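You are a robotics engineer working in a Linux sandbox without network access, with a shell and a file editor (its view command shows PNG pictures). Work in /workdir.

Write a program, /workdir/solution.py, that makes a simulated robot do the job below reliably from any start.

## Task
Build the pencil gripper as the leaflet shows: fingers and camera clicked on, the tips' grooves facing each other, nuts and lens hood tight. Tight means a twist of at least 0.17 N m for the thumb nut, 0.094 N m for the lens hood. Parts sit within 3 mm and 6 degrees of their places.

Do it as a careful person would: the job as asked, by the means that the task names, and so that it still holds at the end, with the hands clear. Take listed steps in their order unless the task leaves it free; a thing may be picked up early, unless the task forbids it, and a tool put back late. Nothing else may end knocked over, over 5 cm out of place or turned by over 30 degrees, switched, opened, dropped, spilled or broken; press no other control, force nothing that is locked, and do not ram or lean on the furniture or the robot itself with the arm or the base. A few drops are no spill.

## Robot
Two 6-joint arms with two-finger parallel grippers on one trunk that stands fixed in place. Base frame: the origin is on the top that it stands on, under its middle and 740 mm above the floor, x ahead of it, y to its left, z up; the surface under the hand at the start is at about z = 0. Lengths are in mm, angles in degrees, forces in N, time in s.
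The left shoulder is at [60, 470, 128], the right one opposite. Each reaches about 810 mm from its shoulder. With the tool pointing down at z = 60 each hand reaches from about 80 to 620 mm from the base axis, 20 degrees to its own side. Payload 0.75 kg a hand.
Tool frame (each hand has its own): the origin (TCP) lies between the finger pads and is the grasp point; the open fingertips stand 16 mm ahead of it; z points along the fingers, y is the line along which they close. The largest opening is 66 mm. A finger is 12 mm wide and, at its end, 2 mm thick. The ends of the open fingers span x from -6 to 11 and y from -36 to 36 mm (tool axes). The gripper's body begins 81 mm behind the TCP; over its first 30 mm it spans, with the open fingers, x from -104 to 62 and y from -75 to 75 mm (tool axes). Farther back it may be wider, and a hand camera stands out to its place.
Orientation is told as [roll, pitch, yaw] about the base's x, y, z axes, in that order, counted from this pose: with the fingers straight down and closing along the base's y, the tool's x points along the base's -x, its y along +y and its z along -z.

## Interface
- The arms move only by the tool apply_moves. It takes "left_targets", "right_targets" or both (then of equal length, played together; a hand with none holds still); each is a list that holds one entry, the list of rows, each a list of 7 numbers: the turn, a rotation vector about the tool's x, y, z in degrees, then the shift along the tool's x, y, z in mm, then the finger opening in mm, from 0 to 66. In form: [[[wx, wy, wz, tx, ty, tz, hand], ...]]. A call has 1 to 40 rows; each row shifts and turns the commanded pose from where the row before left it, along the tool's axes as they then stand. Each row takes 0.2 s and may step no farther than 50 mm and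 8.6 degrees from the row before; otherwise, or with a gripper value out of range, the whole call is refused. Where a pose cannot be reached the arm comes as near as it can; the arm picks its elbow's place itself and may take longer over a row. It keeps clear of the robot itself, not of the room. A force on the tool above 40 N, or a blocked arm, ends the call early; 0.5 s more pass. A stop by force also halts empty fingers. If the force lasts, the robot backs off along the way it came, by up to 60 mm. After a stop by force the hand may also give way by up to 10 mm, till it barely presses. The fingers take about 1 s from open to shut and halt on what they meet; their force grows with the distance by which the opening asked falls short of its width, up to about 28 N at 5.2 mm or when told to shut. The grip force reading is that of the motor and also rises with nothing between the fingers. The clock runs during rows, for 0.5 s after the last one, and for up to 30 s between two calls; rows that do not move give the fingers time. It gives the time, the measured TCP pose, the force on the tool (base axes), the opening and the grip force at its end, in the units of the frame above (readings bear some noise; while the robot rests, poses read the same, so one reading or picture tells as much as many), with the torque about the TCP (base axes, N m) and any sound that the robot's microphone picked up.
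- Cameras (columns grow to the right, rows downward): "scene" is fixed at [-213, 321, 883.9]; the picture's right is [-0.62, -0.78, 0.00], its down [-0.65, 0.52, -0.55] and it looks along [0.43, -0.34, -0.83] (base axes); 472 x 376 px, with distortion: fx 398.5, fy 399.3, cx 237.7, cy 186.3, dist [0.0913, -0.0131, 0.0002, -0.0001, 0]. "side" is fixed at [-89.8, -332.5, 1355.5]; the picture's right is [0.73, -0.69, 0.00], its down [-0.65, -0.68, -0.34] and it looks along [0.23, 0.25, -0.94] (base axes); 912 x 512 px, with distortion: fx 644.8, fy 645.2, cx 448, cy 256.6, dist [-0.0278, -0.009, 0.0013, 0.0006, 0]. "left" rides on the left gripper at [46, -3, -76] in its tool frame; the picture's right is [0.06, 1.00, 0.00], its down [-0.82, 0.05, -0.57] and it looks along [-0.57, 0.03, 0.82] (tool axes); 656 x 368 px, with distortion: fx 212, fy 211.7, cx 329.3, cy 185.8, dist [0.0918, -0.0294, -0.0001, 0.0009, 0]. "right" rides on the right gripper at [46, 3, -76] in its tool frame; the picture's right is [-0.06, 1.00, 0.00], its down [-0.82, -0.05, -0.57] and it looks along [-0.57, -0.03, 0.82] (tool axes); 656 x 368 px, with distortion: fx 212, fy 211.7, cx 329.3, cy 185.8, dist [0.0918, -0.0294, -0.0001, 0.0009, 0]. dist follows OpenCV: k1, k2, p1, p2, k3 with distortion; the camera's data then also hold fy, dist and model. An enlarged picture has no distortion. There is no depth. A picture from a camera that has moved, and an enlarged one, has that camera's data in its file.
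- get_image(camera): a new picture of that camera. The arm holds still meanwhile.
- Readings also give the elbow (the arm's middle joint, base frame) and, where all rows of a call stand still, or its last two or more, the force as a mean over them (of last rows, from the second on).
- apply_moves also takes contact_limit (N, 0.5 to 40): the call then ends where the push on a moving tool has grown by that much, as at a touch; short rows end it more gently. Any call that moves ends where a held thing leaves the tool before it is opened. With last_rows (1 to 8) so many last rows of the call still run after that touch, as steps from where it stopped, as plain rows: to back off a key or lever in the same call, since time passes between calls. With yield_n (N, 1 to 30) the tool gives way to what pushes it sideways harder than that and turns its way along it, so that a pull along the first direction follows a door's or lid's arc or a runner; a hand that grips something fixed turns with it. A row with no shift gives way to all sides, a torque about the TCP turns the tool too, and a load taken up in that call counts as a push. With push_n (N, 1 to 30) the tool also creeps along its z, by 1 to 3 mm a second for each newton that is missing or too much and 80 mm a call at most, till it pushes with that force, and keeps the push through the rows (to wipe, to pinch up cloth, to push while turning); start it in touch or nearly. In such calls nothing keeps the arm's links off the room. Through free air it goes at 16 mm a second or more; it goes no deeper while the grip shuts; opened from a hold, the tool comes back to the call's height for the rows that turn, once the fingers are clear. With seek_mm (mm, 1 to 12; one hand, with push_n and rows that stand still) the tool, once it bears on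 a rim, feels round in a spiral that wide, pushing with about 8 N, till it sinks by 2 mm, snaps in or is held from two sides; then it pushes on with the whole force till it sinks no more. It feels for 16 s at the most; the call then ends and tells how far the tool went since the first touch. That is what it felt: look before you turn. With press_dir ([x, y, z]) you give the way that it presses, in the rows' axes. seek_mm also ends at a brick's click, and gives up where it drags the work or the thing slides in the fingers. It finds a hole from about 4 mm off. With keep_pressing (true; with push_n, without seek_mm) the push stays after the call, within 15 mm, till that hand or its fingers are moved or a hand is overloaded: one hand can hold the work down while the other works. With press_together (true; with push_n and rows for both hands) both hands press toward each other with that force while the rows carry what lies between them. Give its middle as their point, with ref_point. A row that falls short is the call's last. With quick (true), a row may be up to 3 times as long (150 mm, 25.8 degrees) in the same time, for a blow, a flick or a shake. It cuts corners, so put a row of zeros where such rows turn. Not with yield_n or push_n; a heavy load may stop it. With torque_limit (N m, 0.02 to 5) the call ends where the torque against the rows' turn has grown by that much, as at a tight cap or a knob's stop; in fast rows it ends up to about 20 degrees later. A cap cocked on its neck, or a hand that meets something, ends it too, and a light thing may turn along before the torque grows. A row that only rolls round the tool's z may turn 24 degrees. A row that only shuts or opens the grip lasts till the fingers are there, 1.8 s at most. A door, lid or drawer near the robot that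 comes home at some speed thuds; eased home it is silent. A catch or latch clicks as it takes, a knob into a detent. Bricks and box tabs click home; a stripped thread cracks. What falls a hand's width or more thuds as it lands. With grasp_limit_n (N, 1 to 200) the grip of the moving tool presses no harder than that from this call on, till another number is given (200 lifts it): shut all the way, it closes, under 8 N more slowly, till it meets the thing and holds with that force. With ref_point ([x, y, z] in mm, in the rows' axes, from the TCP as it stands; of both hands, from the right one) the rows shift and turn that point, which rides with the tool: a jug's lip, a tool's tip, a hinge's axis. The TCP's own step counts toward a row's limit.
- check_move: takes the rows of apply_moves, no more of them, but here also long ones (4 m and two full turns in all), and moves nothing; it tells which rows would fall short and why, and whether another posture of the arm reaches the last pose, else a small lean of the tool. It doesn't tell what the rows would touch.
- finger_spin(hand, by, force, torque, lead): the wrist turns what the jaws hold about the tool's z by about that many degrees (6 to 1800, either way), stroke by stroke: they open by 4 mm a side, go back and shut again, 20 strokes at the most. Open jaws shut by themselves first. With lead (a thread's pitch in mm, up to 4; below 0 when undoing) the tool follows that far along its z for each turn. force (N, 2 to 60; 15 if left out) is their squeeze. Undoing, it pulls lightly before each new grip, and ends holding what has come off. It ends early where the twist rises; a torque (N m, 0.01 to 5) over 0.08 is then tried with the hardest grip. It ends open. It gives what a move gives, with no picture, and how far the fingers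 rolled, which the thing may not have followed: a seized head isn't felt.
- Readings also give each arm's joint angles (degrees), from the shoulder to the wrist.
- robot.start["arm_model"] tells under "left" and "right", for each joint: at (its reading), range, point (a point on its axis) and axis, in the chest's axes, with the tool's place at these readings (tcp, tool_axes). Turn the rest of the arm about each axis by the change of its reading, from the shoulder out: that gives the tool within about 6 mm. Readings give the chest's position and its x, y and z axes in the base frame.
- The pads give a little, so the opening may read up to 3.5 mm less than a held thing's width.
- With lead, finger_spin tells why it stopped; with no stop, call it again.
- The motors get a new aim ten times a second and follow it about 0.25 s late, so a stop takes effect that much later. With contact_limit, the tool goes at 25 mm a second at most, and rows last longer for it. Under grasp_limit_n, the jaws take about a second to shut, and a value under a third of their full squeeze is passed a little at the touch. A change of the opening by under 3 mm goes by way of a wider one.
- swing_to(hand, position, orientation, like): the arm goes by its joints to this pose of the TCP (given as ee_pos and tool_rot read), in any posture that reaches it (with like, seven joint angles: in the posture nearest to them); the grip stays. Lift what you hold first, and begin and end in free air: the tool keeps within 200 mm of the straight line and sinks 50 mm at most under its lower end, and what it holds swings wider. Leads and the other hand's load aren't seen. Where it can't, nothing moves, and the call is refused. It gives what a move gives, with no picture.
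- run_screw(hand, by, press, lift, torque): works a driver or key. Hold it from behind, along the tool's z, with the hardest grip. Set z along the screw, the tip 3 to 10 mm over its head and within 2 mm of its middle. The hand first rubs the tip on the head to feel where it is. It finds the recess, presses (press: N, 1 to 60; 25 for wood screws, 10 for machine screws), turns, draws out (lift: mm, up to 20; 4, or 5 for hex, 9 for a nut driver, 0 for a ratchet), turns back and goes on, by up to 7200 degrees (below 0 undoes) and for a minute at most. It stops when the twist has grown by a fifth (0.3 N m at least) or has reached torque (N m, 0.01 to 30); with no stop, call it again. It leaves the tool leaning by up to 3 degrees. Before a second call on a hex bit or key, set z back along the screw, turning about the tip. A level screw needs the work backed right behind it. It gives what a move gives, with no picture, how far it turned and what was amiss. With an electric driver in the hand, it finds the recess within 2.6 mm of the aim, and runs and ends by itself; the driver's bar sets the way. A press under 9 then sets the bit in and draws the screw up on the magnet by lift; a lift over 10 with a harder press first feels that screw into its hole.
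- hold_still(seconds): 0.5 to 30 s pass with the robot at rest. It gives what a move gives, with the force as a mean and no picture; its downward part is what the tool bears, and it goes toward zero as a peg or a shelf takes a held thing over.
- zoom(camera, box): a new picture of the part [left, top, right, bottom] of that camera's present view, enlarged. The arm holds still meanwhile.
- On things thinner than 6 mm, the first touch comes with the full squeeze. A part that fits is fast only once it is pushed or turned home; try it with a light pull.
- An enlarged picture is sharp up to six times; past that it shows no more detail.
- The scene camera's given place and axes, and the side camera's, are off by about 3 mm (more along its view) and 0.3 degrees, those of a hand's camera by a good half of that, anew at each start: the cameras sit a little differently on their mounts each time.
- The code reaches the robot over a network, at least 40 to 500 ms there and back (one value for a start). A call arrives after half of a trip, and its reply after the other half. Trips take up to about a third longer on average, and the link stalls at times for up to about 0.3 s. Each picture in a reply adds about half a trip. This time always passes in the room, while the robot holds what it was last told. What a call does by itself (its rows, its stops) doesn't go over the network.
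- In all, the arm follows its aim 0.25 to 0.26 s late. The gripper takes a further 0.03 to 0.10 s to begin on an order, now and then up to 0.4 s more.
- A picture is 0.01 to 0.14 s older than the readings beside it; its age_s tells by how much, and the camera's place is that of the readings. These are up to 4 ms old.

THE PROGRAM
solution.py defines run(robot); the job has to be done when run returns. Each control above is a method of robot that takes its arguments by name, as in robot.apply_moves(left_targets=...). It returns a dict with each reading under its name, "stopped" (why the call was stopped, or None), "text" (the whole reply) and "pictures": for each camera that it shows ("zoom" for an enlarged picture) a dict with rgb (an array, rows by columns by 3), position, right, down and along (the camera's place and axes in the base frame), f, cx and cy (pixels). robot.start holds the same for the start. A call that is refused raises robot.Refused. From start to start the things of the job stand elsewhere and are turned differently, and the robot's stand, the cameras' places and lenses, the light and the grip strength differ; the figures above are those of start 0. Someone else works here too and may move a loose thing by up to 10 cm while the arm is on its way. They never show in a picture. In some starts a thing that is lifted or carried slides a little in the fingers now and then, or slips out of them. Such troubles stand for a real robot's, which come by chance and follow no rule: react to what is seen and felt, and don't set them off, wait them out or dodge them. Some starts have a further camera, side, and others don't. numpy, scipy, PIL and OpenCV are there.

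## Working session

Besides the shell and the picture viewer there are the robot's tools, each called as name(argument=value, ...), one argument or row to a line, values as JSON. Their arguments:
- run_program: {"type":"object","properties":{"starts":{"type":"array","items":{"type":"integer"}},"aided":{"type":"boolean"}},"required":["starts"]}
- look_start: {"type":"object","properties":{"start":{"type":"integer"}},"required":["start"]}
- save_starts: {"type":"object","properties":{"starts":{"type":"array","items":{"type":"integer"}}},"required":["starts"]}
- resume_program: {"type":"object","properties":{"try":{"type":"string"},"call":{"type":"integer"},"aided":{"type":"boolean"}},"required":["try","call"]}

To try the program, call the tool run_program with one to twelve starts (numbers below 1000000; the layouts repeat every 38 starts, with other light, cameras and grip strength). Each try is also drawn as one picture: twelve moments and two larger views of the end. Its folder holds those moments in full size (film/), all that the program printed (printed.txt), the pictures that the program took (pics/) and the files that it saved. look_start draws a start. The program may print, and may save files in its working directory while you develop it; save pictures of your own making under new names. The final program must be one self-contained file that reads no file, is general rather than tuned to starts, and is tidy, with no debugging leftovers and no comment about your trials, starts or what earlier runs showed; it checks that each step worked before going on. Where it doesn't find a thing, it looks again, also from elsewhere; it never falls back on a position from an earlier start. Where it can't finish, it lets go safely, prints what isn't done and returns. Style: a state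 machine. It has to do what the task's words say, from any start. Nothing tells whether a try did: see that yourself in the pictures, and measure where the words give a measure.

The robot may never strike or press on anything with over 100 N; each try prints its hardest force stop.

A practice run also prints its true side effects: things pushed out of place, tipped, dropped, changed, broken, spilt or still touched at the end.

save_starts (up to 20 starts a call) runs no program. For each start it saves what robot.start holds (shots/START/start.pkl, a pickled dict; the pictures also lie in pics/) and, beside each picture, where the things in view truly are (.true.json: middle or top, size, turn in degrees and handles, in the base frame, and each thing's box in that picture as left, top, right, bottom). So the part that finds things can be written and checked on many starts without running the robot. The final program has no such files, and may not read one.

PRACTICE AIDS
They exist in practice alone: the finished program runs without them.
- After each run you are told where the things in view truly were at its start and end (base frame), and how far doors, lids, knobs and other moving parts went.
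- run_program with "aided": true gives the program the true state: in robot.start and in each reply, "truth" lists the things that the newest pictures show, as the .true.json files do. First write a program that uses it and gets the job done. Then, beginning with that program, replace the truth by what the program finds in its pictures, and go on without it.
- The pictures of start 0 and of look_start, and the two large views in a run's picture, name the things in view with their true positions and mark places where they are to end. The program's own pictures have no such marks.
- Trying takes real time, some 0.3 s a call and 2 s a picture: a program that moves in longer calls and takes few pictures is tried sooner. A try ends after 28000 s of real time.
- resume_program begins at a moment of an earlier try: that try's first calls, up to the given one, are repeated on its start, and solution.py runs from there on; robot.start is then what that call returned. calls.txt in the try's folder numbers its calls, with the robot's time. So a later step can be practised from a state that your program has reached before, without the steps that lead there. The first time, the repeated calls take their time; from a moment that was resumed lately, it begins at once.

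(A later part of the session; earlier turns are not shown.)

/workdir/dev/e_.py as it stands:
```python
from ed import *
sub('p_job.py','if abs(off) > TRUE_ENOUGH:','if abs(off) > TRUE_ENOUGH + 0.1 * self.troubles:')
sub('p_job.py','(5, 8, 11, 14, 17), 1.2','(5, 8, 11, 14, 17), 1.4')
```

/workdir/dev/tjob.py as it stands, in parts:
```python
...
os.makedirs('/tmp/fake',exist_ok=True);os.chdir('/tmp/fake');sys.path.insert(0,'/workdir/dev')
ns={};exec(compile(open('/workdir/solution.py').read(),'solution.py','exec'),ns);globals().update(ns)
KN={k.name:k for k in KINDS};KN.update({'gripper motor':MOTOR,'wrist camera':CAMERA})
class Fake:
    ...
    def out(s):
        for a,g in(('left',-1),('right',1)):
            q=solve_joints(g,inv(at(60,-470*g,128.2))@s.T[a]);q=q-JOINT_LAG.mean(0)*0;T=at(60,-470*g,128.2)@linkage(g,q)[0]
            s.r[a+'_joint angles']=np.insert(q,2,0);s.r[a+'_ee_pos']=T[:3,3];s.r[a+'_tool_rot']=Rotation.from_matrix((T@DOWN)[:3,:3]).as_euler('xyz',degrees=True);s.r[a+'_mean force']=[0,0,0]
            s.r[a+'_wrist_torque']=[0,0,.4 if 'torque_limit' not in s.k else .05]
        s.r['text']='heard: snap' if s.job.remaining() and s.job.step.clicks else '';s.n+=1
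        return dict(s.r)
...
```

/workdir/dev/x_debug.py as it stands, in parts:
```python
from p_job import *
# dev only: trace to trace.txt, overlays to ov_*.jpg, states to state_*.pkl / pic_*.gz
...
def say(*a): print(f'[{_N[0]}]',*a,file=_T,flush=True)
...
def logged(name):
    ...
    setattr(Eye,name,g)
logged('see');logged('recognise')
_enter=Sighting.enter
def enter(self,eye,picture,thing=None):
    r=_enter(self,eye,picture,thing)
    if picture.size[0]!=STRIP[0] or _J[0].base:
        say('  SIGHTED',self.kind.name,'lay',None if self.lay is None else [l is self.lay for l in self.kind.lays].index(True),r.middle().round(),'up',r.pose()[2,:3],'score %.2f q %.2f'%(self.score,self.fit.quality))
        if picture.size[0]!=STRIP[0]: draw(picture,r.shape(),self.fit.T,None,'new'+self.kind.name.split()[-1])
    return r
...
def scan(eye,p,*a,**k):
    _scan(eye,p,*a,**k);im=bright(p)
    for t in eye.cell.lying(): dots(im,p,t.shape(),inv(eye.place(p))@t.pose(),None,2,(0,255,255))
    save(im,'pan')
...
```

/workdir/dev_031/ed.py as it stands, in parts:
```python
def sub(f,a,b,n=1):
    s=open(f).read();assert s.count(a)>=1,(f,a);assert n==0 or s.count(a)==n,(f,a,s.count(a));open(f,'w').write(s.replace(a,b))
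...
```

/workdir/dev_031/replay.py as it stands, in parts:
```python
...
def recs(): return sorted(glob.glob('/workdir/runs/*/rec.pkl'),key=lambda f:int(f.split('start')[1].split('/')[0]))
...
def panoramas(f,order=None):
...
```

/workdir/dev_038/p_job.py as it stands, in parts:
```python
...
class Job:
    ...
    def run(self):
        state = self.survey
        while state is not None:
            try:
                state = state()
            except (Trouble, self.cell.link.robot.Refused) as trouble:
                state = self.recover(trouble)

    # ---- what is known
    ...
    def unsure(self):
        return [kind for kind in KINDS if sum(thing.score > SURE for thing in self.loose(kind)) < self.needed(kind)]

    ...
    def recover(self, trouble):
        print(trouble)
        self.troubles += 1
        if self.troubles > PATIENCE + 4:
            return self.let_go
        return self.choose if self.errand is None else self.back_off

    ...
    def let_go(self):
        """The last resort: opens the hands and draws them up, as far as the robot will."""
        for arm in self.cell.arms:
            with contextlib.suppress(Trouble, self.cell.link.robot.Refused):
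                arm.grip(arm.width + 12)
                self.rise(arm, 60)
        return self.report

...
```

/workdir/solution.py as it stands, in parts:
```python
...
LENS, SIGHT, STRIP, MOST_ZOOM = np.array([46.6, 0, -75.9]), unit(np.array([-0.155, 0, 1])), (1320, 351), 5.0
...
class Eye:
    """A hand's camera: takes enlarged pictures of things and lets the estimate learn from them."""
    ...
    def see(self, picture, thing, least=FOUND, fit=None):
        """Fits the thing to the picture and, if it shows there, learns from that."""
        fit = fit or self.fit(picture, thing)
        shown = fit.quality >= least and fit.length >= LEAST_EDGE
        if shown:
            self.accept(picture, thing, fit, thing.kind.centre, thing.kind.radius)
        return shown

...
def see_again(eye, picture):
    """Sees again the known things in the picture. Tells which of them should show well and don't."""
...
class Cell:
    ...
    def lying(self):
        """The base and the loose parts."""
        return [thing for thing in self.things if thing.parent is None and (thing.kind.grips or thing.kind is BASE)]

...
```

```bash
cd /workdir/dev; cat > e_t.py <<'E'
from ed import *
sub('x_debug.py',"logged('see');logged('recognise')","""logged('see')
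_recognise=Eye.recognise
def recognise(self,picture,thing):
    r=_recognise(self,picture,thing)
    if picture.size[0]!=STRIP[0]: say('  recognise',self.name,thing.kind.name,'score %.2f'%r)
    return r
Eye.recognise=recognise""")
sub('p_job.py','''            except (Trouble, self.cell.link.robot.Refused) as trouble:
                state = self.recover(trouble)
''','''            except self.mishaps() as trouble:
                state = self.recover(trouble)

    def mishaps(self):
        """What may break off a state: a failed check, a refused call, or a fit that doesn't work out."""
        return Trouble, self.cell.link.robot.Refused, ValueError, cv2.error
''')
sub('p_job.py','with contextlib.suppress(Trouble, self.cell.link.robot.Refused):','with contextlib.suppress(*self.mishaps()):')
E
python e_t.py; python build.py x_debug; export OMP_NUM_THREADS=1 OPENBLAS_NUM_THREADS=1
cat > tdbg.py <<'E'
# smoke test of the built solution.py (with x_debug) on a recorded survey
import os,pickle,glob,sys
os.makedirs('/tmp/dbg',exist_ok=True);os.chdir('/tmp/dbg')
exec(compile(open('/workdir/solution.py').read(),'solution.py','exec'))
src=open('/workdir/dev/replay.py').read().replace('from p_job import *','');exec(src)
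for job,n,a,p in panoramas(recs()[1],[2,1,3]):
    see_again(a.eye,p);scan(a.eye,p,job.unsure())
    for t in job.cell.lying()[:2]: a.eye.recognise(p,t);a.eye.see(p,t)
print([t.kind.name for t in job.cell.lying()])
E
python tdbg.py; sed -e 's/^Eye.has_sunk.*$/&/' tjob.py > /tmp/tjob_d.py; python /tmp/tjob_d.py 3 2>&1 | tail -4 | cut -c1-400
```

```text
2715 lines
['slotted cover', 'base', 'motor', 'driver board', 'pinion', 'motor shell', 'light ring', 'ball bearing']
3 28s cpu 574 calls l:board(3,24) r:motor(0,0) r:ring(0,0) l:shell(2,16) l:guide(2,16) r:pinion(1,0) r:jaw(0,0) r:jaw(2,16) l:cover(2,16) r:bearing(2,24) r:nut(1,0) r:nut(0,0) r:finger(1,0) r:finger(1,0) r:tip(0,0) r:tip(1,8) r:post(1,8) r:camera(1,8) r:hood(0,0) | the gripper is built; 
```

run_program(
  starts=[319247,447620,661194,37312,580946,311262,65747,196468,142131,464106,585257,308201],
)

```text
start 319247: the program ran to its end; ended at 1950 s after 1076 calls; force stops 0; side effects: none; picture: runs/040_start319247/film.png
truly, at the start (base frame, mm): gripper motor middle [216.0, -71.0, 28.0], turned -115.0 degrees; driver board middle [518.0, 128.0, 18.0], turned -72.0 degrees; light ring middle [269.0, 162.0, 4.0], turned 26.0 degrees; motor shell middle [172.0, 36.0, 12.0], turned -155.0 degrees; jaw guide middle [165.0, 309.0, 8.0], turned -5.0 degrees; pinion middle [411.0, 144.0, 5.0], turned -88.0 degrees; slotted cover middle [399.0, 320.0, 15.0], turned -82.0 degrees; ball bearing middle [199.0, -196.0, 5.0], turned -101.0 degrees; toothed jaw middle [528.0, -24.0, 17.0], turned 105.0 degrees; grooved tip middle [422.0, -374.0, 15.0], turned 153.0 degrees; toothed jaw middle [435.0, -266.0, 17.0], turned 91.0 degrees; grooved tip middle [375.0, -109.0, 15.0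], turned 51.0 degrees; camera post middle [510.0, -228.0, 25.0], turned -151.0 degrees; thumb nut middle [292.0, -341.0, 12.0], turned -132.0 degrees; gripper finger middle [363.0, -179.0, 26.0], turned -31.0 degrees; thumb nut middle [397.0, 34.0, 12.0], turned -174.0 degrees
truly, at the end (base frame, mm): gripper motor middle [320.0, 1.0, 56.0], turned 90.0 degrees; light ring middle [320.0, 0.0, 32.0], turned 90.0 degrees; motor shell middle [320.0, 0.0, 48.0], turned 90.0 degrees; jaw guide middle [321.0, 0.0, 68.0], turned 90.0 degrees; pinion middle [320.0, 1.0, 70.0], turned 20.0 degrees; slotted cover middle [321.0, 0.0, 79.0], turned 90.0 degrees; ball bearing middle [320.0, 0.0, 79.0], turned 54.0 degrees; toothed jaw middle [304.0, 3.0, 82.0], turned 89.0 degrees; grooved tip middle [320.0, 15.0, 138.0], turned -90.0 degrees; toothed jaw middle [338.0, 0.0, 82.0], turned -90.0 degrees; grooved tip middle [320.0, -14.0, 138.0], turned 89.0 degrees; camera post middle [368.0, 0.0, 53.0], turned -3.0 degrees; thumb nut middle [320.0, -46.0, 94.0], turned -110.0 degrees; gripper finger middle [330.0, 16.0, 113.0], turned -90.0 degrees; thumb nut middle [320.0, 46.0, 94.0], turned -101.0 degrees; gripper finger middle [311.0, -14.0, 113.0], turned 89.0 degrees
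the thumb nut is not where it was
the gripper is built

start 447620: the program ran to its end; ended at 2343 s after 1064 calls; force stops 0; side effects: none; picture: runs/040_start447620/film.png
truly, at the start (base frame, mm): gripper motor middle [113.0, 2.0, 28.0], turned -17.0 degrees; driver board middle [396.0, 125.0, 18.0], turned -108.0 degrees; light ring middle [101.0, 132.0, 4.0], turned -32.0 degrees; motor shell middle [305.0, 127.0, 12.0], turned -103.0 degrees; jaw guide middle [126.0, 270.0, 8.0], turned -141.0 degrees; pinion middle [184.0, 33.0, 5.0], turned 41.0 degrees; slotted cover middle [336.0, 287.0, 15.0], turned -99.0 degrees; ball bearing middle [181.0, -273.0, 5.0], turned 128.0 degrees; toothed jaw middle [351.0, -168.0, 17.0], turned 27.0 degrees; grooved tip middle [275.0, -187.0, 15.0], turned 93.0 degrees; toothed jaw middle [210.0, -452.0, 17.0], turned -1.0 degrees; grooved tip middle [446.0, -360.0, 15.0], turned 172.0 degrees; camera post middle [191.0, -158.0, 25.0], turned -65.0 degrees; thumb nut middle [172.0, -359.0, 12.0], turned -61.0 degrees; gripper finger middle [388.0, -368.0, 26.0], turned 0.0 degrees; thumb nut middle [304.0, -226.0, 12.0], turned 88.0 degrees
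truly, at the end (base frame, mm): gripper motor middle [270.0, -50.0, 56.0], turned 0.0 degrees; driver board middle [270.0, -77.0, 41.0], turned -90.0 degrees; light ring middle [270.0, -51.0, 32.0], turned 90.0 degrees; motor shell middle [270.0, -51.0, 48.0], turned 90.0 degrees; jaw guide middle [270.0, -50.0, 68.0], turned 90.0 degrees; pinion middle [270.0, -49.0, 70.0], turned -178.0 degrees; slotted cover middle [270.0, -50.0, 79.0], turned 90.0 degrees; ball bearing middle [270.0, -50.0, 79.0], turned 130.0 degrees; toothed jaw middle [287.0, -50.0, 82.0], turned -90.0 degrees; grooved tip middle [270.0, -66.0, 138.0], turned 90.0 degrees; toothed jaw middle [253.0, -50.0, 82.0], turned 90.0 degrees; grooved tip middle [270.0, -34.0, 138.0], turned -91.0 degrees; camera post middle [318.0, -50.0, 53.0], turned 91.0 degrees; thumb nut middle [270.0, -96.0, 94.0], turned -63.0 degrees; gripper finger middle [280.0, -34.0, 113.0], turned -90.0 degrees; thumb nut middle [270.0, -4.0, 94.0], turned 64.0 degrees
the pinion is not where it was
the gripper is built

start 661194: the program ran to its end; ended at 2007 s after 1139 calls; force stops 0; side effects: none; picture: runs/040_start661194/film.png
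truly, at the start (base frame, mm): gripper motor middle [466.0, 342.0, 28.0], turned 138.0 degrees; driver board middle [378.0, 276.0, 18.0], turned -101.0 degrees; light ring middle [193.0, 55.0, 4.0], turned -139.0 degrees; motor shell middle [349.0, 148.0, 12.0], turned 102.0 degrees; jaw guide middle [69.0, 143.0, 8.0], turned -80.0 degrees; pinion middle [248.0, -402.0, 5.0], turned 74.0 degrees; slotted cover middle [234.0, 308.0, 15.0], turned -57.0 degrees; ball bearing middle [432.0, 63.0, 5.0], turned 100.0 degrees; toothed jaw middle [253.0, -208.0, 17.0], turned -114.0 degrees; grooved tip middle [330.0, -119.0, 15.0], turned 153.0 degrees; toothed jaw middle [494.0, -20.0, 17.0], turned 80.0 degrees; grooved tip middle [193.0, -220.0, 15.0], turned -148.0 degrees; camera post middle [364.0, -298.0, 25.0], turned -8.0 degrees; thumb nut middle [189.0, -329.0, 12.0], turned 100.0 degrees; gripper finger middle [382.0, -366.0, 26.0], turned 138.0 degrees; thumb nut middle [213.0, -37.0, 12.0], turned 173.0 degrees
truly, at the end (base frame, mm): gripper motor middle [320.0, 0.0, 56.0], turned 90.0 degrees; light ring middle [320.0, 0.0, 32.0], turned 90.0 degrees; motor shell middle [320.0, 0.0, 48.0], turned -90.0 degrees; jaw guide middle [320.0, 0.0, 68.0], turned 90.0 degrees; pinion middle [320.0, 1.0, 70.0], turned -116.0 degrees; slotted cover middle [320.0, 0.0, 79.0], turned 90.0 degrees; ball bearing middle [320.0, 0.0, 79.0], turned -9.0 degrees; toothed jaw middle [337.0, 1.0, 82.0], turned -89.0 degrees; grooved tip middle [320.0, -16.0, 138.0], turned 89.0 degrees; toothed jaw middle [304.0, 0.0, 82.0], turned 90.0 degrees; grooved tip middle [320.0, 17.0, 138.0], turned -90.0 degrees; camera post middle [368.0, 0.0, 53.0], turned 177.0 degrees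; thumb nut middle [320.0, -46.0, 94.0], turned 4.0 degrees; gripper finger middle [330.0, 17.0, 113.0], turned -90.0 degrees; thumb nut middle [320.0, 46.0, 94.0], turned 124.0 degrees; gripper finger middle [311.0, -17.0, 113.0], turned 90.0 degrees
the slotted cover is not fast in its seat
the hand does not come to rest round the lens hood
the gripper is built

start 37312: the program ran to its end; ended at 1816 s after 1009 calls; force stops 0; side effects: none; picture: runs/040_start37312/film.png
truly, at the start (base frame, mm): gripper motor middle [465.0, 43.0, 28.0], turned -156.0 degrees; driver board middle [457.0, 224.0, 18.0], turned -108.0 degrees; light ring middle [157.0, 194.0, 4.0], turned 105.0 degrees; motor shell middle [336.0, 194.0, 12.0], turned -90.0 degrees; jaw guide middle [468.0, 337.0, 8.0], turned 151.0 degrees; pinion middle [235.0, -324.0, 5.0], turned 168.0 degrees; slotted cover middle [272.0, 342.0, 15.0], turned -58.0 degrees; ball bearing middle [286.0, -153.0, 5.0], turned -100.0 degrees; toothed jaw middle [124.0, -138.0, 17.0], turned 137.0 degrees; grooved tip middle [485.0, -326.0, 15.0], turned 150.0 degrees; toothed jaw middle [395.0, -286.0, 17.0], turned -96.0 degrees; grooved tip middle [240.0, -375.0, 15.0], turned 100.0 degrees; camera post middle [395.0, 192.0, 25.0], turned 79.0 degrees; thumb nut middle [406.0, -185.0, 12.0], turned -174.0 degrees; gripper finger middle [190.0, -86.0, 26.0], turned -170.0 degrees; thumb nut middle [397.0, 98.0, 12.0], turned -57.0 degrees
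truly, at the end (base frame, mm): gripper motor middle [320.0, -1.0, 56.0], turned -180.0 degrees; light ring middle [320.0, 0.0, 32.0], turned -90.0 degrees; motor shell middle [320.0, 0.0, 48.0], turned 90.0 degrees; jaw guide middle [320.0, 0.0, 68.0], turned -90.0 degrees; pinion middle [321.0, 0.0, 70.0], turned 30.0 degrees; slotted cover middle [320.0, -1.0, 79.0], turned 90.0 degrees; ball bearing middle [320.0, 0.0, 79.0], turned 18.0 degrees; toothed jaw middle [337.0, 0.0, 82.0], turned -90.0 degrees; grooved tip middle [320.0, 16.0, 138.0], turned -90.0 degrees; toothed jaw middle [304.0, 0.0, 82.0], turned 89.0 degrees; grooved tip middle [320.0, -17.0, 138.0], turned 89.0 degrees; camera post middle [368.0, 0.0, 53.0], turned -93.0 degrees; thumb nut middle [320.0, -46.0, 94.0], turned -174.0 degrees; gripper finger middle [330.0, 16.0, 113.0], turned -90.0 degrees; thumb nut middle [320.0, 46.0, 94.0], turned -112.0 degrees; gripper finger middle [311.0, -16.0, 113.0], turned 89.0 degrees
the gripper is built

start 580946: the program ran to its end; ended at 2067 s after 1114 calls; force stops 0; side effects: none; picture: runs/040_start580946/film.png
truly, at the start (base frame, mm): gripper motor middle [455.0, -32.0, 28.0], turned -49.0 degrees; driver board middle [466.0, 185.0, 18.0], turned -79.0 degrees; light ring middle [138.0, 130.0, 4.0], turned -159.0 degrees; motor shell middle [202.0, -69.0, 12.0], turned -122.0 degrees; jaw guide middle [91.0, 291.0, 8.0], turned 93.0 degrees; pinion middle [435.0, 34.0, 5.0], turned 74.0 degrees; slotted cover middle [327.0, 304.0, 15.0], turned -108.0 degrees; ball bearing middle [220.0, 39.0, 5.0], turned 40.0 degrees; toothed jaw middle [348.0, -219.0, 17.0], turned -179.0 degrees; grooved tip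 middle [317.0, -320.0, 15.0], turned -1.0 degrees; toothed jaw middle [207.0, -296.0, 17.0], turned 164.0 degrees; grooved tip middle [455.0, -251.0, 15.0], turned 37.0 degrees; camera post middle [377.0, -287.0, 25.0], turned -46.0 degrees; thumb nut middle [367.0, -155.0, 12.0], turned 42.0 degrees; gripper finger middle [424.0, -190.0, 26.0], turned -144.0 degrees; thumb nut middle [536.0, -363.0, 12.0], turned 56.0 degrees
truly, at the end (base frame, mm): gripper motor middle [320.0, 0.0, 56.0], turned 0.0 degrees; driver board middle [320.0, -28.0, 41.0], turned 90.0 degrees; light ring middle [320.0, 0.0, 32.0], turned 90.0 degrees; motor shell middle [320.0, 0.0, 48.0], turned 90.0 degrees; jaw guide middle [320.0, -1.0, 68.0], turned -90.0 degrees; pinion middle [320.0, 0.0, 70.0], turned 58.0 degrees; slotted cover middle [319.0, 0.0, 79.0], turned 90.0 degrees; ball bearing middle [320.0, 0.0, 79.0], turned -169.0 degrees; toothed jaw middle [337.0, 0.0, 82.0], turned -90.0 degrees; grooved tip middle [320.0, 16.0, 138.0], turned -90.0 degrees; toothed jaw middle [303.0, 0.0, 82.0], turned 89.0 degrees; grooved tip middle [320.0, -16.0, 138.0], turned 89.0 degrees; camera post middle [368.0, 0.0, 53.0], turned 89.0 degrees; thumb nut middle [320.0, -46.0, 94.0], turned 7.0 degrees; gripper finger middle [330.0, 16.0, 113.0], turned -91.0 degrees; thumb nut middle [320.0, 46.0, 94.0], turned 103.0 degrees
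a part has left the hand
a part has left the hand
a part has left the hand
the gripper is built

start 311262: the program ran to its end; ended at 2072 s after 1122 calls; force stops 0; side effects: none; picture: runs/040_start311262/film.png
truly, at the start (base frame, mm): gripper motor middle [227.0, -81.0, 28.0], turned -69.0 degrees; driver board middle [423.0, 131.0, 18.0], turned -114.0 degrees; light ring middle [17.0, 316.0, 4.0], turned -73.0 degrees; motor shell middle [330.0, -88.0, 12.0], turned -11.0 degrees; jaw guide middle [481.0, 369.0, 8.0], turned 30.0 degrees; pinion middle [236.0, -165.0, 5.0], turned -122.0 degrees; slotted cover middle [291.0, 304.0, 15.0], turned -64.0 degrees; ball bearing middle [409.0, 52.0, 5.0], turned 114.0 degrees; toothed jaw middle [442.0, -80.0, 17.0], turned 91.0 degrees; grooved tip middle [359.0, 14.0, 15.0], turned 115.0 degrees; toothed jaw middle [340.0, -168.0, 17.0], turned 1.0 degrees; grooved tip middle [408.0, -278.0, 15.0], turned -146.0 degrees; camera post middle [462.0, -152.0, 25.0], turned 61.0 degrees; thumb nut middle [307.0, 172.0, 12.0], turned 69.0 degrees; gripper finger middle [103.0, 76.0, 26.0], turned 179.0 degrees; thumb nut middle [183.0, 98.0, 12.0], turned -172.0 degrees
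truly, at the end (base frame, mm): gripper motor middle [270.0, 50.0, 56.0], turned 180.0 degrees; light ring middle [270.0, 50.0, 32.0], turned 90.0 degrees; motor shell middle [270.0, 50.0, 48.0], turned -90.0 degrees; jaw guide middle [271.0, 50.0, 68.0], turned -90.0 degrees; pinion middle [270.0, 50.0, 70.0], turned -125.0 degrees; slotted cover middle [270.0, 50.0, 79.0], turned -90.0 degrees; ball bearing middle [270.0, 50.0, 79.0], turned 163.0 degrees; toothed jaw middle [253.0, 51.0, 82.0], turned 90.0 degrees; grooved tip middle [270.0, 65.0, 138.0], turned -91.0 degrees; toothed jaw middle [287.0, 49.0, 82.0], turned -90.0 degrees; grooved tip middle [270.0, 35.0, 138.0], turned 91.0 degrees; camera post middle [318.0, 50.0, 53.0], turned -89.0 degrees; thumb nut middle [270.0, 96.0, 94.0], turned 55.0 degrees; gripper finger middle [280.0, 65.0, 113.0], turned -90.0 degrees; thumb nut middle [270.0, 4.0, 94.0], turned 118.0 degrees; gripper finger middle [261.0, 35.0, 113.0], turned 90.0 degrees
the base is not where it seemed to be
the gripper is built

start 65747: the program ran to its end; ended at 2249 s after 1219 calls; force stops 0; side effects: none; picture: runs/040_start65747/film.png
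truly, at the start (base frame, mm): gripper motor middle [410.0, -108.0, 28.0], turned 31.0 degrees; driver board middle [336.0, 137.0, 18.0], turned -79.0 degrees; light ring middle [125.0, 28.0, 4.0], turned -61.0 degrees; motor shell middle [108.0, 199.0, 12.0], turned 30.0 degrees; jaw guide middle [537.0, 311.0, 8.0], turned 27.0 degrees; pinion middle [364.0, -169.0, 5.0], turned -1.0 degrees; slotted cover middle [334.0, 267.0, 15.0], turned -69.0 degrees; ball bearing middle [210.0, 51.0, 5.0], turned -26.0 degrees; toothed jaw middle [134.0, -331.0, 17.0], turned 178.0 degrees; grooved tip middle [386.0, -216.0, 15.0], turned 55.0 degrees; toothed jaw middle [211.0, -92.0, 17.0], turned 156.0 degrees; grooved tip middle [438.0, -413.0, 15.0], turned 68.0 degrees; camera post middle [207.0, -239.0, 25.0], turned -33.0 degrees; thumb nut middle [411.0, 85.0, 12.0], turned 126.0 degrees; gripper finger middle [313.0, -194.0, 26.0], turned -166.0 degrees; thumb nut middle [101.0, -244.0, 12.0], turned -49.0 degrees
truly, at the end (base frame, mm): gripper motor middle [320.0, 0.0, 56.0], turned 90.0 degrees; driver board middle [320.0, -27.0, 41.0], turned 90.0 degrees; light ring middle [320.0, -1.0, 32.0], turned 90.0 degrees; motor shell middle [320.0, -1.0, 48.0], turned -90.0 degrees; jaw guide middle [320.0, 0.0, 68.0], turned 90.0 degrees; pinion middle [320.0, 0.0, 70.0], turned -157.0 degrees; slotted cover middle [320.0, 0.0, 79.0], turned 90.0 degrees; ball bearing middle [320.0, 0.0, 79.0], turned 105.0 degrees; toothed jaw middle [303.0, 1.0, 82.0], turned 90.0 degrees; grooved tip middle [320.0, 15.0, 138.0], turned -91.0 degrees; toothed jaw middle [337.0, -2.0, 82.0], turned -91.0 degrees; grooved tip middle [319.0, -15.0, 138.0], turned 90.0 degrees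; camera post middle [368.0, 0.0, 53.0], turned 88.0 degrees; thumb nut middle [320.0, 46.0, 94.0], turned 73.0 degrees; gripper finger middle [310.0, -15.0, 113.0], turned 90.0 degrees; thumb nut middle [320.0, -46.0, 94.0], turned -36.0 degrees
a part has left the hand
a part has left the hand
the thumb nut is not seen in the hand
a part has left the hand
the gripper is built

start 196468: the program ran to its end; ended at 2036 s after 1120 calls; force stops 0; side effects: none; picture: runs/040_start196468/film.png
truly, at the start (base frame, mm): gripper motor middle [486.0, -38.0, 28.0], turned 118.0 degrees; driver board middle [427.0, 145.0, 18.0], turned -101.0 degrees; light ring middle [132.0, 145.0, 4.0], turned -152.0 degrees; motor shell middle [153.0, 45.0, 12.0], turned 4.0 degrees; jaw guide middle [212.0, 369.0, 8.0], turned -172.0 degrees; pinion middle [291.0, -357.0, 5.0], turned 99.0 degrees; slotted cover middle [330.0, 233.0, 15.0], turned -96.0 degrees; ball bearing middle [243.0, -240.0, 5.0], turned 114.0 degrees; toothed jaw middle [437.0, -221.0, 17.0], turned -134.0 degrees; grooved tip middle [444.0, -382.0, 15.0], turned 60.0 degrees; toothed jaw middle [519.0, -355.0, 17.0], turned 41.0 degrees; grooved tip middle [421.0, -328.0, 15.0], turned 9.0 degrees; camera post middle [392.0, 263.0, 25.0], turned -144.0 degrees; thumb nut middle [441.0, 44.0, 12.0], turned 25.0 degrees; gripper finger middle [418.0, -97.0, 26.0], turned 15.0 degrees; thumb nut middle [353.0, -124.0, 12.0], turned -62.0 degrees
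truly, at the end (base frame, mm): gripper motor middle [320.0, 0.0, 56.0], turned 180.0 degrees; driver board middle [320.0, -27.0, 41.0], turned 90.0 degrees; light ring middle [320.0, 0.0, 32.0], turned -90.0 degrees; motor shell middle [320.0, 0.0, 48.0], turned -90.0 degrees; jaw guide middle [320.0, 0.0, 68.0], turned -90.0 degrees; pinion middle [320.0, 1.0, 70.0], turned -30.0 degrees; slotted cover middle [320.0, 0.0, 79.0], turned 90.0 degrees; ball bearing middle [320.0, 1.0, 79.0], turned -106.0 degrees; toothed jaw middle [304.0, 1.0, 82.0], turned 89.0 degrees; grooved tip middle [320.0, -16.0, 138.0], turned 89.0 degrees; toothed jaw middle [337.0, 0.0, 82.0], turned -90.0 degrees; grooved tip middle [320.0, 16.0, 138.0], turned -90.0 degrees; camera post middle [368.0, 0.0, 53.0], turned 89.0 degrees; thumb nut middle [320.0, 46.0, 94.0], turned -23.0 degrees; gripper finger middle [329.0, 16.0, 113.0], turned -90.0 degrees; thumb nut middle [320.0, -46.0, 94.0], turned -101.0 degrees
a part has left the hand
a part has left the hand
the hand does not come to rest round the lens hood
the gripper is built

start 142131: the program ran to its end; ended at 3934 s after 2778 calls; force stops 0; side effects: none; picture: runs/040_start142131/film.png
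truly, at the start (base frame, mm): gripper motor middle [369.0, 125.0, 28.0], turned 107.0 degrees; driver board middle [457.0, 187.0, 18.0], turned -70.0 degrees; light ring middle [168.0, 100.0, 4.0], turned -170.0 degrees; motor shell middle [455.0, 300.0, 12.0], turned -10.0 degrees; jaw guide middle [174.0, 246.0, 8.0], turned 131.0 degrees; pinion middle [113.0, -41.0, 5.0], turned 19.0 degrees; slotted cover middle [314.0, 235.0, 15.0], turned -69.0 degrees; ball bearing middle [418.0, 86.0, 5.0], turned 60.0 degrees; toothed jaw middle [135.0, -157.0, 17.0], turned 11.0 degrees; grooved tip middle [195.0, -74.0, 15.0], turned 161.0 degrees; toothed jaw middle [185.0, 11.0, 17.0], turned -76.0 degrees; grooved tip middle [197.0, -181.0, 15.0], turned -144.0 degrees; camera post middle [434.0, -118.0, 25.0], turned 164.0 degrees; thumb nut middle [403.0, -223.0, 12.0], turned 103.0 degrees; gripper finger middle [447.0, -51.0, 26.0], turned -14.0 degrees; thumb nut middle [236.0, -27.0, 12.0], turned 74.0 degrees
truly, at the end (base frame, mm): gripper motor middle [320.0, 0.0, 56.0], turned 90.0 degrees; driver board middle [320.0, -29.0, 41.0], turned -90.0 degrees; light ring middle [320.0, -1.0, 32.0], turned -90.0 degrees; motor shell middle [320.0, 0.0, 48.0], turned 90.0 degrees; jaw guide middle [320.0, 0.0, 68.0], turned -90.0 degrees; pinion middle [319.0, 0.0, 70.0], turned -22.0 degrees; slotted cover middle [319.0, 0.0, 79.0], turned 90.0 degrees; ball bearing middle [320.0, 0.0, 79.0], turned -166.0 degrees; toothed jaw middle [303.0, -1.0, 82.0], turned 90.0 degrees; grooved tip middle [320.0, 16.0, 138.0], turned -90.0 degrees; toothed jaw middle [337.0, 1.0, 82.0], turned -89.0 degrees; grooved tip middle [320.0, -17.0, 138.0], turned 90.0 degrees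; camera post middle [368.0, 0.0, 53.0], turned -93.0 degrees; thumb nut middle [320.0, -46.0, 94.0], turned 89.0 degrees; gripper finger middle [311.0, -17.0, 113.0], turned 90.0 degrees; thumb nut middle [320.0, 46.0, 94.0], turned 7.0 degrees
the motor is not where it was
the hand does not come to rest round the lens hood
the lens hood does not come tight
the lens hood is not fast in its seat
the gripper is built

start 464106: the program ran to its end; ended at 1991 s after 1068 calls; force stops 0; side effects: none; picture: runs/040_start464106/film.png
truly, at the start (base frame, mm): gripper motor middle [162.0, 45.0, 28.0], turned -158.0 degrees; driver board middle [438.0, 242.0, 18.0], turned -95.0 degrees; light ring middle [236.0, 181.0, 4.0], turned -92.0 degrees; motor shell middle [357.0, 150.0, 12.0], turned -89.0 degrees; jaw guide middle [229.0, 338.0, 8.0], turned 90.0 degrees; pinion middle [420.0, -311.0, 5.0], turned -126.0 degrees; slotted cover middle [317.0, 304.0, 15.0], turned -92.0 degrees; ball bearing middle [205.0, -13.0, 5.0], turned -75.0 degrees; toothed jaw middle [447.0, 77.0, 17.0], turned 80.0 degrees; grooved tip middle [263.0, -154.0, 15.0], turned 175.0 degrees; toothed jaw middle [256.0, -199.0, 17.0], turned -21.0 degrees; grooved tip middle [332.0, -161.0, 15.0], turned -73.0 degrees; camera post middle [547.0, -354.0, 25.0], turned 59.0 degrees; thumb nut middle [192.0, -167.0, 12.0], turned 28.0 degrees; gripper finger middle [209.0, -302.0, 26.0], turned -160.0 degrees; thumb nut middle [266.0, -85.0, 12.0], turned -33.0 degrees
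truly, at the end (base frame, mm): gripper motor middle [320.0, 0.0, 56.0], turned -180.0 degrees; driver board middle [320.0, -27.0, 41.0], turned 90.0 degrees; light ring middle [320.0, -1.0, 32.0], turned 90.0 degrees; motor shell middle [320.0, -1.0, 48.0], turned 90.0 degrees; jaw guide middle [320.0, -1.0, 68.0], turned -90.0 degrees; slotted cover middle [320.0, 0.0, 79.0], turned 90.0 degrees; ball bearing middle [320.0, 1.0, 79.0], turned 73.0 degrees; toothed jaw middle [337.0, 0.0, 82.0], turned -90.0 degrees; grooved tip middle [320.0, 16.0, 138.0], turned -90.0 degrees; toothed jaw middle [303.0, 2.0, 82.0], turned 89.0 degrees; grooved tip middle [320.0, -15.0, 138.0], turned 89.0 degrees; camera post middle [368.0, 0.0, 53.0], turned 177.0 degrees; thumb nut middle [320.0, -46.0, 94.0], turned -11.0 degrees; gripper finger middle [330.0, 16.0, 113.0], turned -90.0 degrees; thumb nut middle [320.0, 46.0, 94.0], turned -9.0 degrees; gripper finger middle [311.0, -14.0, 113.0], turned 89.0 degrees
the hand does not come to rest round the lens hood
the gripper is built

start 585257: the program ran to its end; ended at 2193 s after 1178 calls; force stops 0; side effects: none; picture: runs/040_start585257/film.png
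truly, at the start (base frame, mm): gripper motor middle [149.0, 82.0, 28.0], turned -26.0 degrees; driver board middle [434.0, 237.0, 18.0], turned -67.0 degrees; light ring middle [549.0, 344.0, 4.0], turned 110.0 degrees; motor shell middle [439.0, 60.0, 12.0], turned -70.0 degrees; jaw guide middle [227.0, 301.0, 8.0], turned 85.0 degrees; pinion middle [157.0, -324.0, 5.0], turned -53.0 degrees; slotted cover middle [305.0, 333.0, 15.0], turned -90.0 degrees; ball bearing middle [499.0, -87.0, 5.0], turned 132.0 degrees; toothed jaw middle [240.0, -128.0, 17.0], turned 178.0 degrees; grooved tip middle [286.0, -402.0, 15.0], turned 27.0 degrees; toothed jaw middle [503.0, -292.0, 17.0], turned -175.0 degrees; grooved tip middle [367.0, -374.0, 15.0], turned 97.0 degrees; camera post middle [158.0, -1.0, 25.0], turned 123.0 degrees; thumb nut middle [326.0, 121.0, 12.0], turned -136.0 degrees; gripper finger middle [308.0, -326.0, 26.0], turned 47.0 degrees; thumb nut middle [240.0, -222.0, 12.0], turned -94.0 degrees
truly, at the end (base frame, mm): gripper motor middle [320.0, 0.0, 56.0], turned 0.0 degrees; light ring middle [320.0, 0.0, 32.0], turned 90.0 degrees; motor shell middle [320.0, 0.0, 48.0], turned -90.0 degrees; jaw guide middle [320.0, 0.0, 68.0], turned -90.0 degrees; pinion middle [320.0, 0.0, 70.0], turned 153.0 degrees; slotted cover middle [320.0, 0.0, 79.0], turned 90.0 degrees; ball bearing middle [320.0, 0.0, 79.0], turned 131.0 degrees; toothed jaw middle [337.0, 1.0, 82.0], turned -90.0 degrees; grooved tip middle [320.0, -16.0, 138.0], turned 90.0 degrees; toothed jaw middle [303.0, 0.0, 82.0], turned 90.0 degrees; grooved tip middle [320.0, 16.0, 138.0], turned -90.0 degrees; camera post middle [368.0, 0.0, 53.0], turned 178.0 degrees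; thumb nut middle [320.0, 46.0, 94.0], turned -164.0 degrees; gripper finger middle [311.0, -16.0, 113.0], turned 90.0 degrees; thumb nut middle [320.0, -46.0, 94.0], turned -138.0 degrees; gripper finger middle [330.0, 17.0, 113.0], turned -90.0 degrees
the hand does not come to rest round the lens hood
the gripper is built

start 308201: the program ran to its end; ended at 1857 s after 705 calls; force stops 0; side effects: none; picture: runs/040_start308201/film.png
truly, at the start (base frame, mm): gripper motor middle [173.0, 93.0, 28.0], turned -79.0 degrees; driver board middle [352.0, 287.0, 18.0], turned -61.0 degrees; light ring middle [231.0, 173.0, 4.0], turned 174.0 degrees; motor shell middle [458.0, 114.0, 12.0], turned -20.0 degrees; jaw guide middle [162.0, 322.0, 8.0], turned -111.0 degrees; pinion middle [556.0, -231.0, 5.0], turned -140.0 degrees; slotted cover middle [453.0, 321.0, 15.0], turned -63.0 degrees; ball bearing middle [315.0, -164.0, 5.0], turned -51.0 degrees; toothed jaw middle [344.0, -283.0, 17.0], turned -60.0 degrees; grooved tip middle [221.0, -149.0, 15.0], turned -126.0 degrees; toothed jaw middle [398.0, -208.0, 17.0], turned 74.0 degrees; grooved tip middle [481.0, -276.0, 15.0], turned 28.0 degrees; camera post middle [314.0, -103.0, 25.0], turned 121.0 degrees; thumb nut middle [485.0, 1.0, 12.0], turned 24.0 degrees; gripper finger middle [136.0, -250.0, 26.0], turned -83.0 degrees; thumb nut middle [293.0, -231.0, 12.0], turned 174.0 degrees
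truly, at the end (base frame, mm): gripper motor middle [320.0, 0.0, 56.0], turned -90.0 degrees; driver board middle [320.0, -27.0, 41.0], turned -90.0 degrees; light ring middle [320.0, 0.0, 32.0], turned -90.0 degrees; motor shell middle [320.0, 0.0, 48.0], turned 90.0 degrees; jaw guide middle [320.0, 0.0, 68.0], turned 90.0 degrees; pinion middle [320.0, 0.0, 70.0], turned 30.0 degrees; slotted cover middle [320.0, 0.0, 79.0], turned 90.0 degrees; ball bearing middle [320.0, 0.0, 79.0], turned 116.0 degrees; toothed jaw middle [303.0, 0.0, 82.0], turned 90.0 degrees; grooved tip middle [221.0, -149.0, 15.0], turned -126.0 degrees; toothed jaw middle [337.0, 0.0, 82.0], turned -90.0 degrees; grooved tip middle [481.0, -276.0, 15.0], turned 28.0 degrees; camera post middle [314.0, -103.0, 25.0], turned 121.0 degrees; thumb nut middle [320.0, 46.0, 94.0], turned 77.0 degrees; gripper finger middle [136.0, -250.0, 26.0], turned -83.0 degrees; thumb nut middle [261.0, -154.0, 12.0], turned -98.0 degrees
the grip on the motor shell is not as wide as it should be
a part has left the hand
the thumb nut is not where it was
the thumb nut is not where it was
the thumb nut is not where it was
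the thumb nut is not where it was
the thumb nut is not where it was
the thumb nut is not where it was
the thumb nut is not where it was
the thumb nut is not where it was
the thumb nut is not where it was
the thumb nut is not where it was
the thumb nut is not where it was
the thumb nut is not where it was
the thumb nut is not where it was
not mounted: thumb nut, gripper finger, gripper finger, grooved tip, grooved tip, camera post, camera, lens hood
```

```bash
cd /workdir/dev; T=../runs/040_start308201/trace.txt; n=$(grep -n "left the hand" $T | head -1 | cut -d: -f1); sed -n "$((n-8)),\$p" $T | grep -v "^\[[0-9]*\]      \(apply\|swing\)" | cut -c1-210 | head -90
```

```text
[437] == review 10 cpu 180
[438]   fit right thumb nut q 0.70 n 825 f 570 moved [ 0.22  0.01 -0.14  0.16  0.24 -0.01] 
[438] == carry 10 cpu 180
[440] == recover 10 cpu 181 a part has left the hand
[440] == back_off 10 cpu 181
[445] == choose 10 cpu 181
[445] == search 10 cpu 181
[450]   SIGHTED thumb nut lay 3 [ 263. -153.   12.] up [-0.  0. -1.] score 0.84 q 0.83
[450]    things [('nut', 488, 1, 0.91), ('nut', 263, -152, 0.84)]
[450] == choose 10 cpu 183
[450] == approach 10 cpu 188
[450]    plan left thumb nut [488.   2.  -0.] tilt 0 cost 3.7 lean 16 w 23.7 open 37.7 31.7  yaw 122 
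[456]   fit left thumb nut q 0.74 n 646 f 633 moved [-0.06  0.64 -1.65  0.45  0.22  0.09] 
[457] == grasp 10 cpu 189
[457]    plan left thumb nut [488.   2.  -0.] tilt 0 cost 3.2 lean 16 w 23.7 open 37.7 31.7  yaw 122 
[464] == review 10 cpu 190
[465]   fit left thumb nut q 0.60 n 843 f 580 moved [-0.23  0.09 -0.01 -0.23  0.39 -0.02] 
[465] == carry 10 cpu 190
[469]   fit left thumb nut q 0.79 n 292 f 212 moved [ 0.5   0.18 -1.35  0.25 -0.58  0.12] 
[469]   fit left base q 0.75 n 529 f 212 moved [ 0.36 -0.23 -0.05 -0.04 -0.07 -0.03] 
[469]   fit left slotted cover q 0.84 n 334 f 212 moved [-0.14  0.29  0.05  0.04  0.02 -0.25] 
[469] == align 10 cpu 191
[473]   fit left thumb nut q 0.59 n 934 f 647 moved [ 0.07 -0.03 -0.2  -0.05  0.21  0.02] 
[473]   fit left base q 0.83 n 1146 f 647 moved [ 0.39 -0.1  -0.03 -0.1  -0.07 -0.02] 
[473]   fit left slotted cover q 0.83 n 1020 f 647 moved [-0.13  0.19  0.33 -0.07 -0.02 -0.27] 
[474] == insert 10 cpu 192
[474]    part vs seat [ 0.19 -0.91  7.91 -1.05  0.54  0.08] in hand [ 0.38  0.07 -0.67 -0.05  0.38  0.03]
[475] == press 10 cpu 192
[475]    part vs seat [ 0.12 -0.19  5.42 -0.4  -0.1   0.24] in hand [ 0.38  0.07 -0.67 -0.05  0.38  0.03]
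[476] == start_thread 10 cpu 192
[476]    part vs seat [ 0.16  0.03  5.4   0.38 -0.19  0.12] in hand [ 0.38  0.07 -0.67 -0.05  0.38  0.03]
[479] == run_down 10 cpu 192
[532] == tighten 10 cpu 193
[557] == secure 10 cpu 193
[557] == release 10 cpu 193
[560] == verify 10 cpu 193
[563]   fit left base q 0.69 n 798 f 700 moved [ 0.11 -0.28 -0.29 -0.11 -0.06 -0.04] 
[563]   proof 0.76
[563]   fit left thumb nut q 0.79 n 712 f 700 moved [-0.28  0.26 -0.95 -0.79 -0.58  0.04] 
[563]    MOUNTED thumb nut [-0.09  0.06 -0.01 -0.52 -0.38  0.03] base [322.51   1.12   0.  ] -90.06
[563]   calib left [ 0.54 -0.13 -0.13 -1.86 -0.76  0.67] [-0.27 -0.07  0.28  0.21  0.1  -0.04] [ 0.15  0.08  2.02 -0.06 -0.09 -0.08] [-0.04 -0.04 -0.06  0.01 -0.03 -0.01]
[563] == choose 11 cpu 194
[563] == approach 11 cpu 208
[563]    plan right thumb nut [ 263. -153.   24.] tilt 0 cost 15.6 lean 40 w 23.7 open 37.7 37.7  yaw -34 RELAY [171. -10.  12.]
[568] == recover 11 cpu 210 the thumb nut is not where it was
[568] == back_off 11 cpu 210
[571] == choose 11 cpu 210
[571] == search 11 cpu 210
[576]   SIGHTED thumb nut lay 3 [ 263. -153.   12.] up [-0. -0. -1.] score 0.74 q 0.83
[576]    things [('nut', 263, -152, 0.74)]
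[576] == choose 11 cpu 214
[576] == approach 11 cpu 224
[576]    plan right thumb nut [ 263. -153.   24.] tilt 0 cost 15.6 lean 40 w 23.7 open 37.7 37.7  yaw -34 RELAY [171. -10.  12.]
[579] == recover 11 cpu 226 the thumb nut is not where it was
[579] == back_off 11 cpu 226
[582] == choose 11 cpu 226
[582] == search 11 cpu 226
[587]   SIGHTED thumb nut lay 3 [ 263. -153.   12.] up [ 0. -0. -1.] score 0.78 q 0.84
[587]    things [('nut', 263, -152, 0.78)]
[587] == choose 11 cpu 230
[587] == approach 11 cpu 243
[587]    plan right thumb nut [ 263. -153.   24.] tilt 0 cost 15.6 lean 40 w 23.7 open 37.7 37.7  yaw -33 RELAY [171. -10.  12.]
[590] == recover 11 cpu 245 the thumb nut is not where it was
[590] == back_off 11 cpu 245
[593] == choose 11 cpu 245
[593] == search 11 cpu 245
[598]   SIGHTED thumb nut lay 3 [ 263. -153.   12.] up [-0. -0. -1.] score 0.76 q 0.82
[598]    things [('nut', 263, -152, 0.76)]
[598] == choose 11 cpu 249
[598] == approach 11 cpu 261
[598]    plan right thumb nut [ 263. -153.   24.] tilt 0 cost 15.6 lean 40 w 23.7 open 37.7 37.7  yaw -33 RELAY [171. -10.  12.]
[601] == recover 11 cpu 263 the thumb nut is not where it was
[601] == back_off 11 cpu 263
[604] == choose 11 cpu 263
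[604] == search 11 cpu 263
[609]   SIGHTED thumb nut lay 3 [ 263. -153.   12.] up [-0. -0. -1.] score 0.76 q 0.84
[609]    things [('nut', 263, -152, 0.76)]
[609] == choose 11 cpu 267
[609] == approach 11 cpu 283
[609]    plan right thumb nut [ 263. -153.   24.] tilt 0 cost 15.6 lean 40 w 23.7 open 37.7 37.7  yaw -33 RELAY [171. -10.  12.]
[612] == recover 11 cpu 285 the thumb nut is not where it was
[612] == back_off 11 cpu 285
[615] == choose 11 cpu 285
[615] == search 11 cpu 285
[620]   SIGHTED thumb nut lay 3 [ 263. -153.   12.] up [-0. -0. -1.] score 0.75 q 0.82
[620]    things [('nut', 263, -152, 0.75)]
[620] == choose 11 cpu 290
[620] == approach 11 cpu 304
[620]    plan right thumb nut [ 263. -153.   24.] tilt 0 cost 15.6 lean 40 w 23.7 open 37.7 37.7  yaw -33 RELAY [171. -10.  12.]
[623] == recover 11 cpu 305 the thumb nut is not where it was
```

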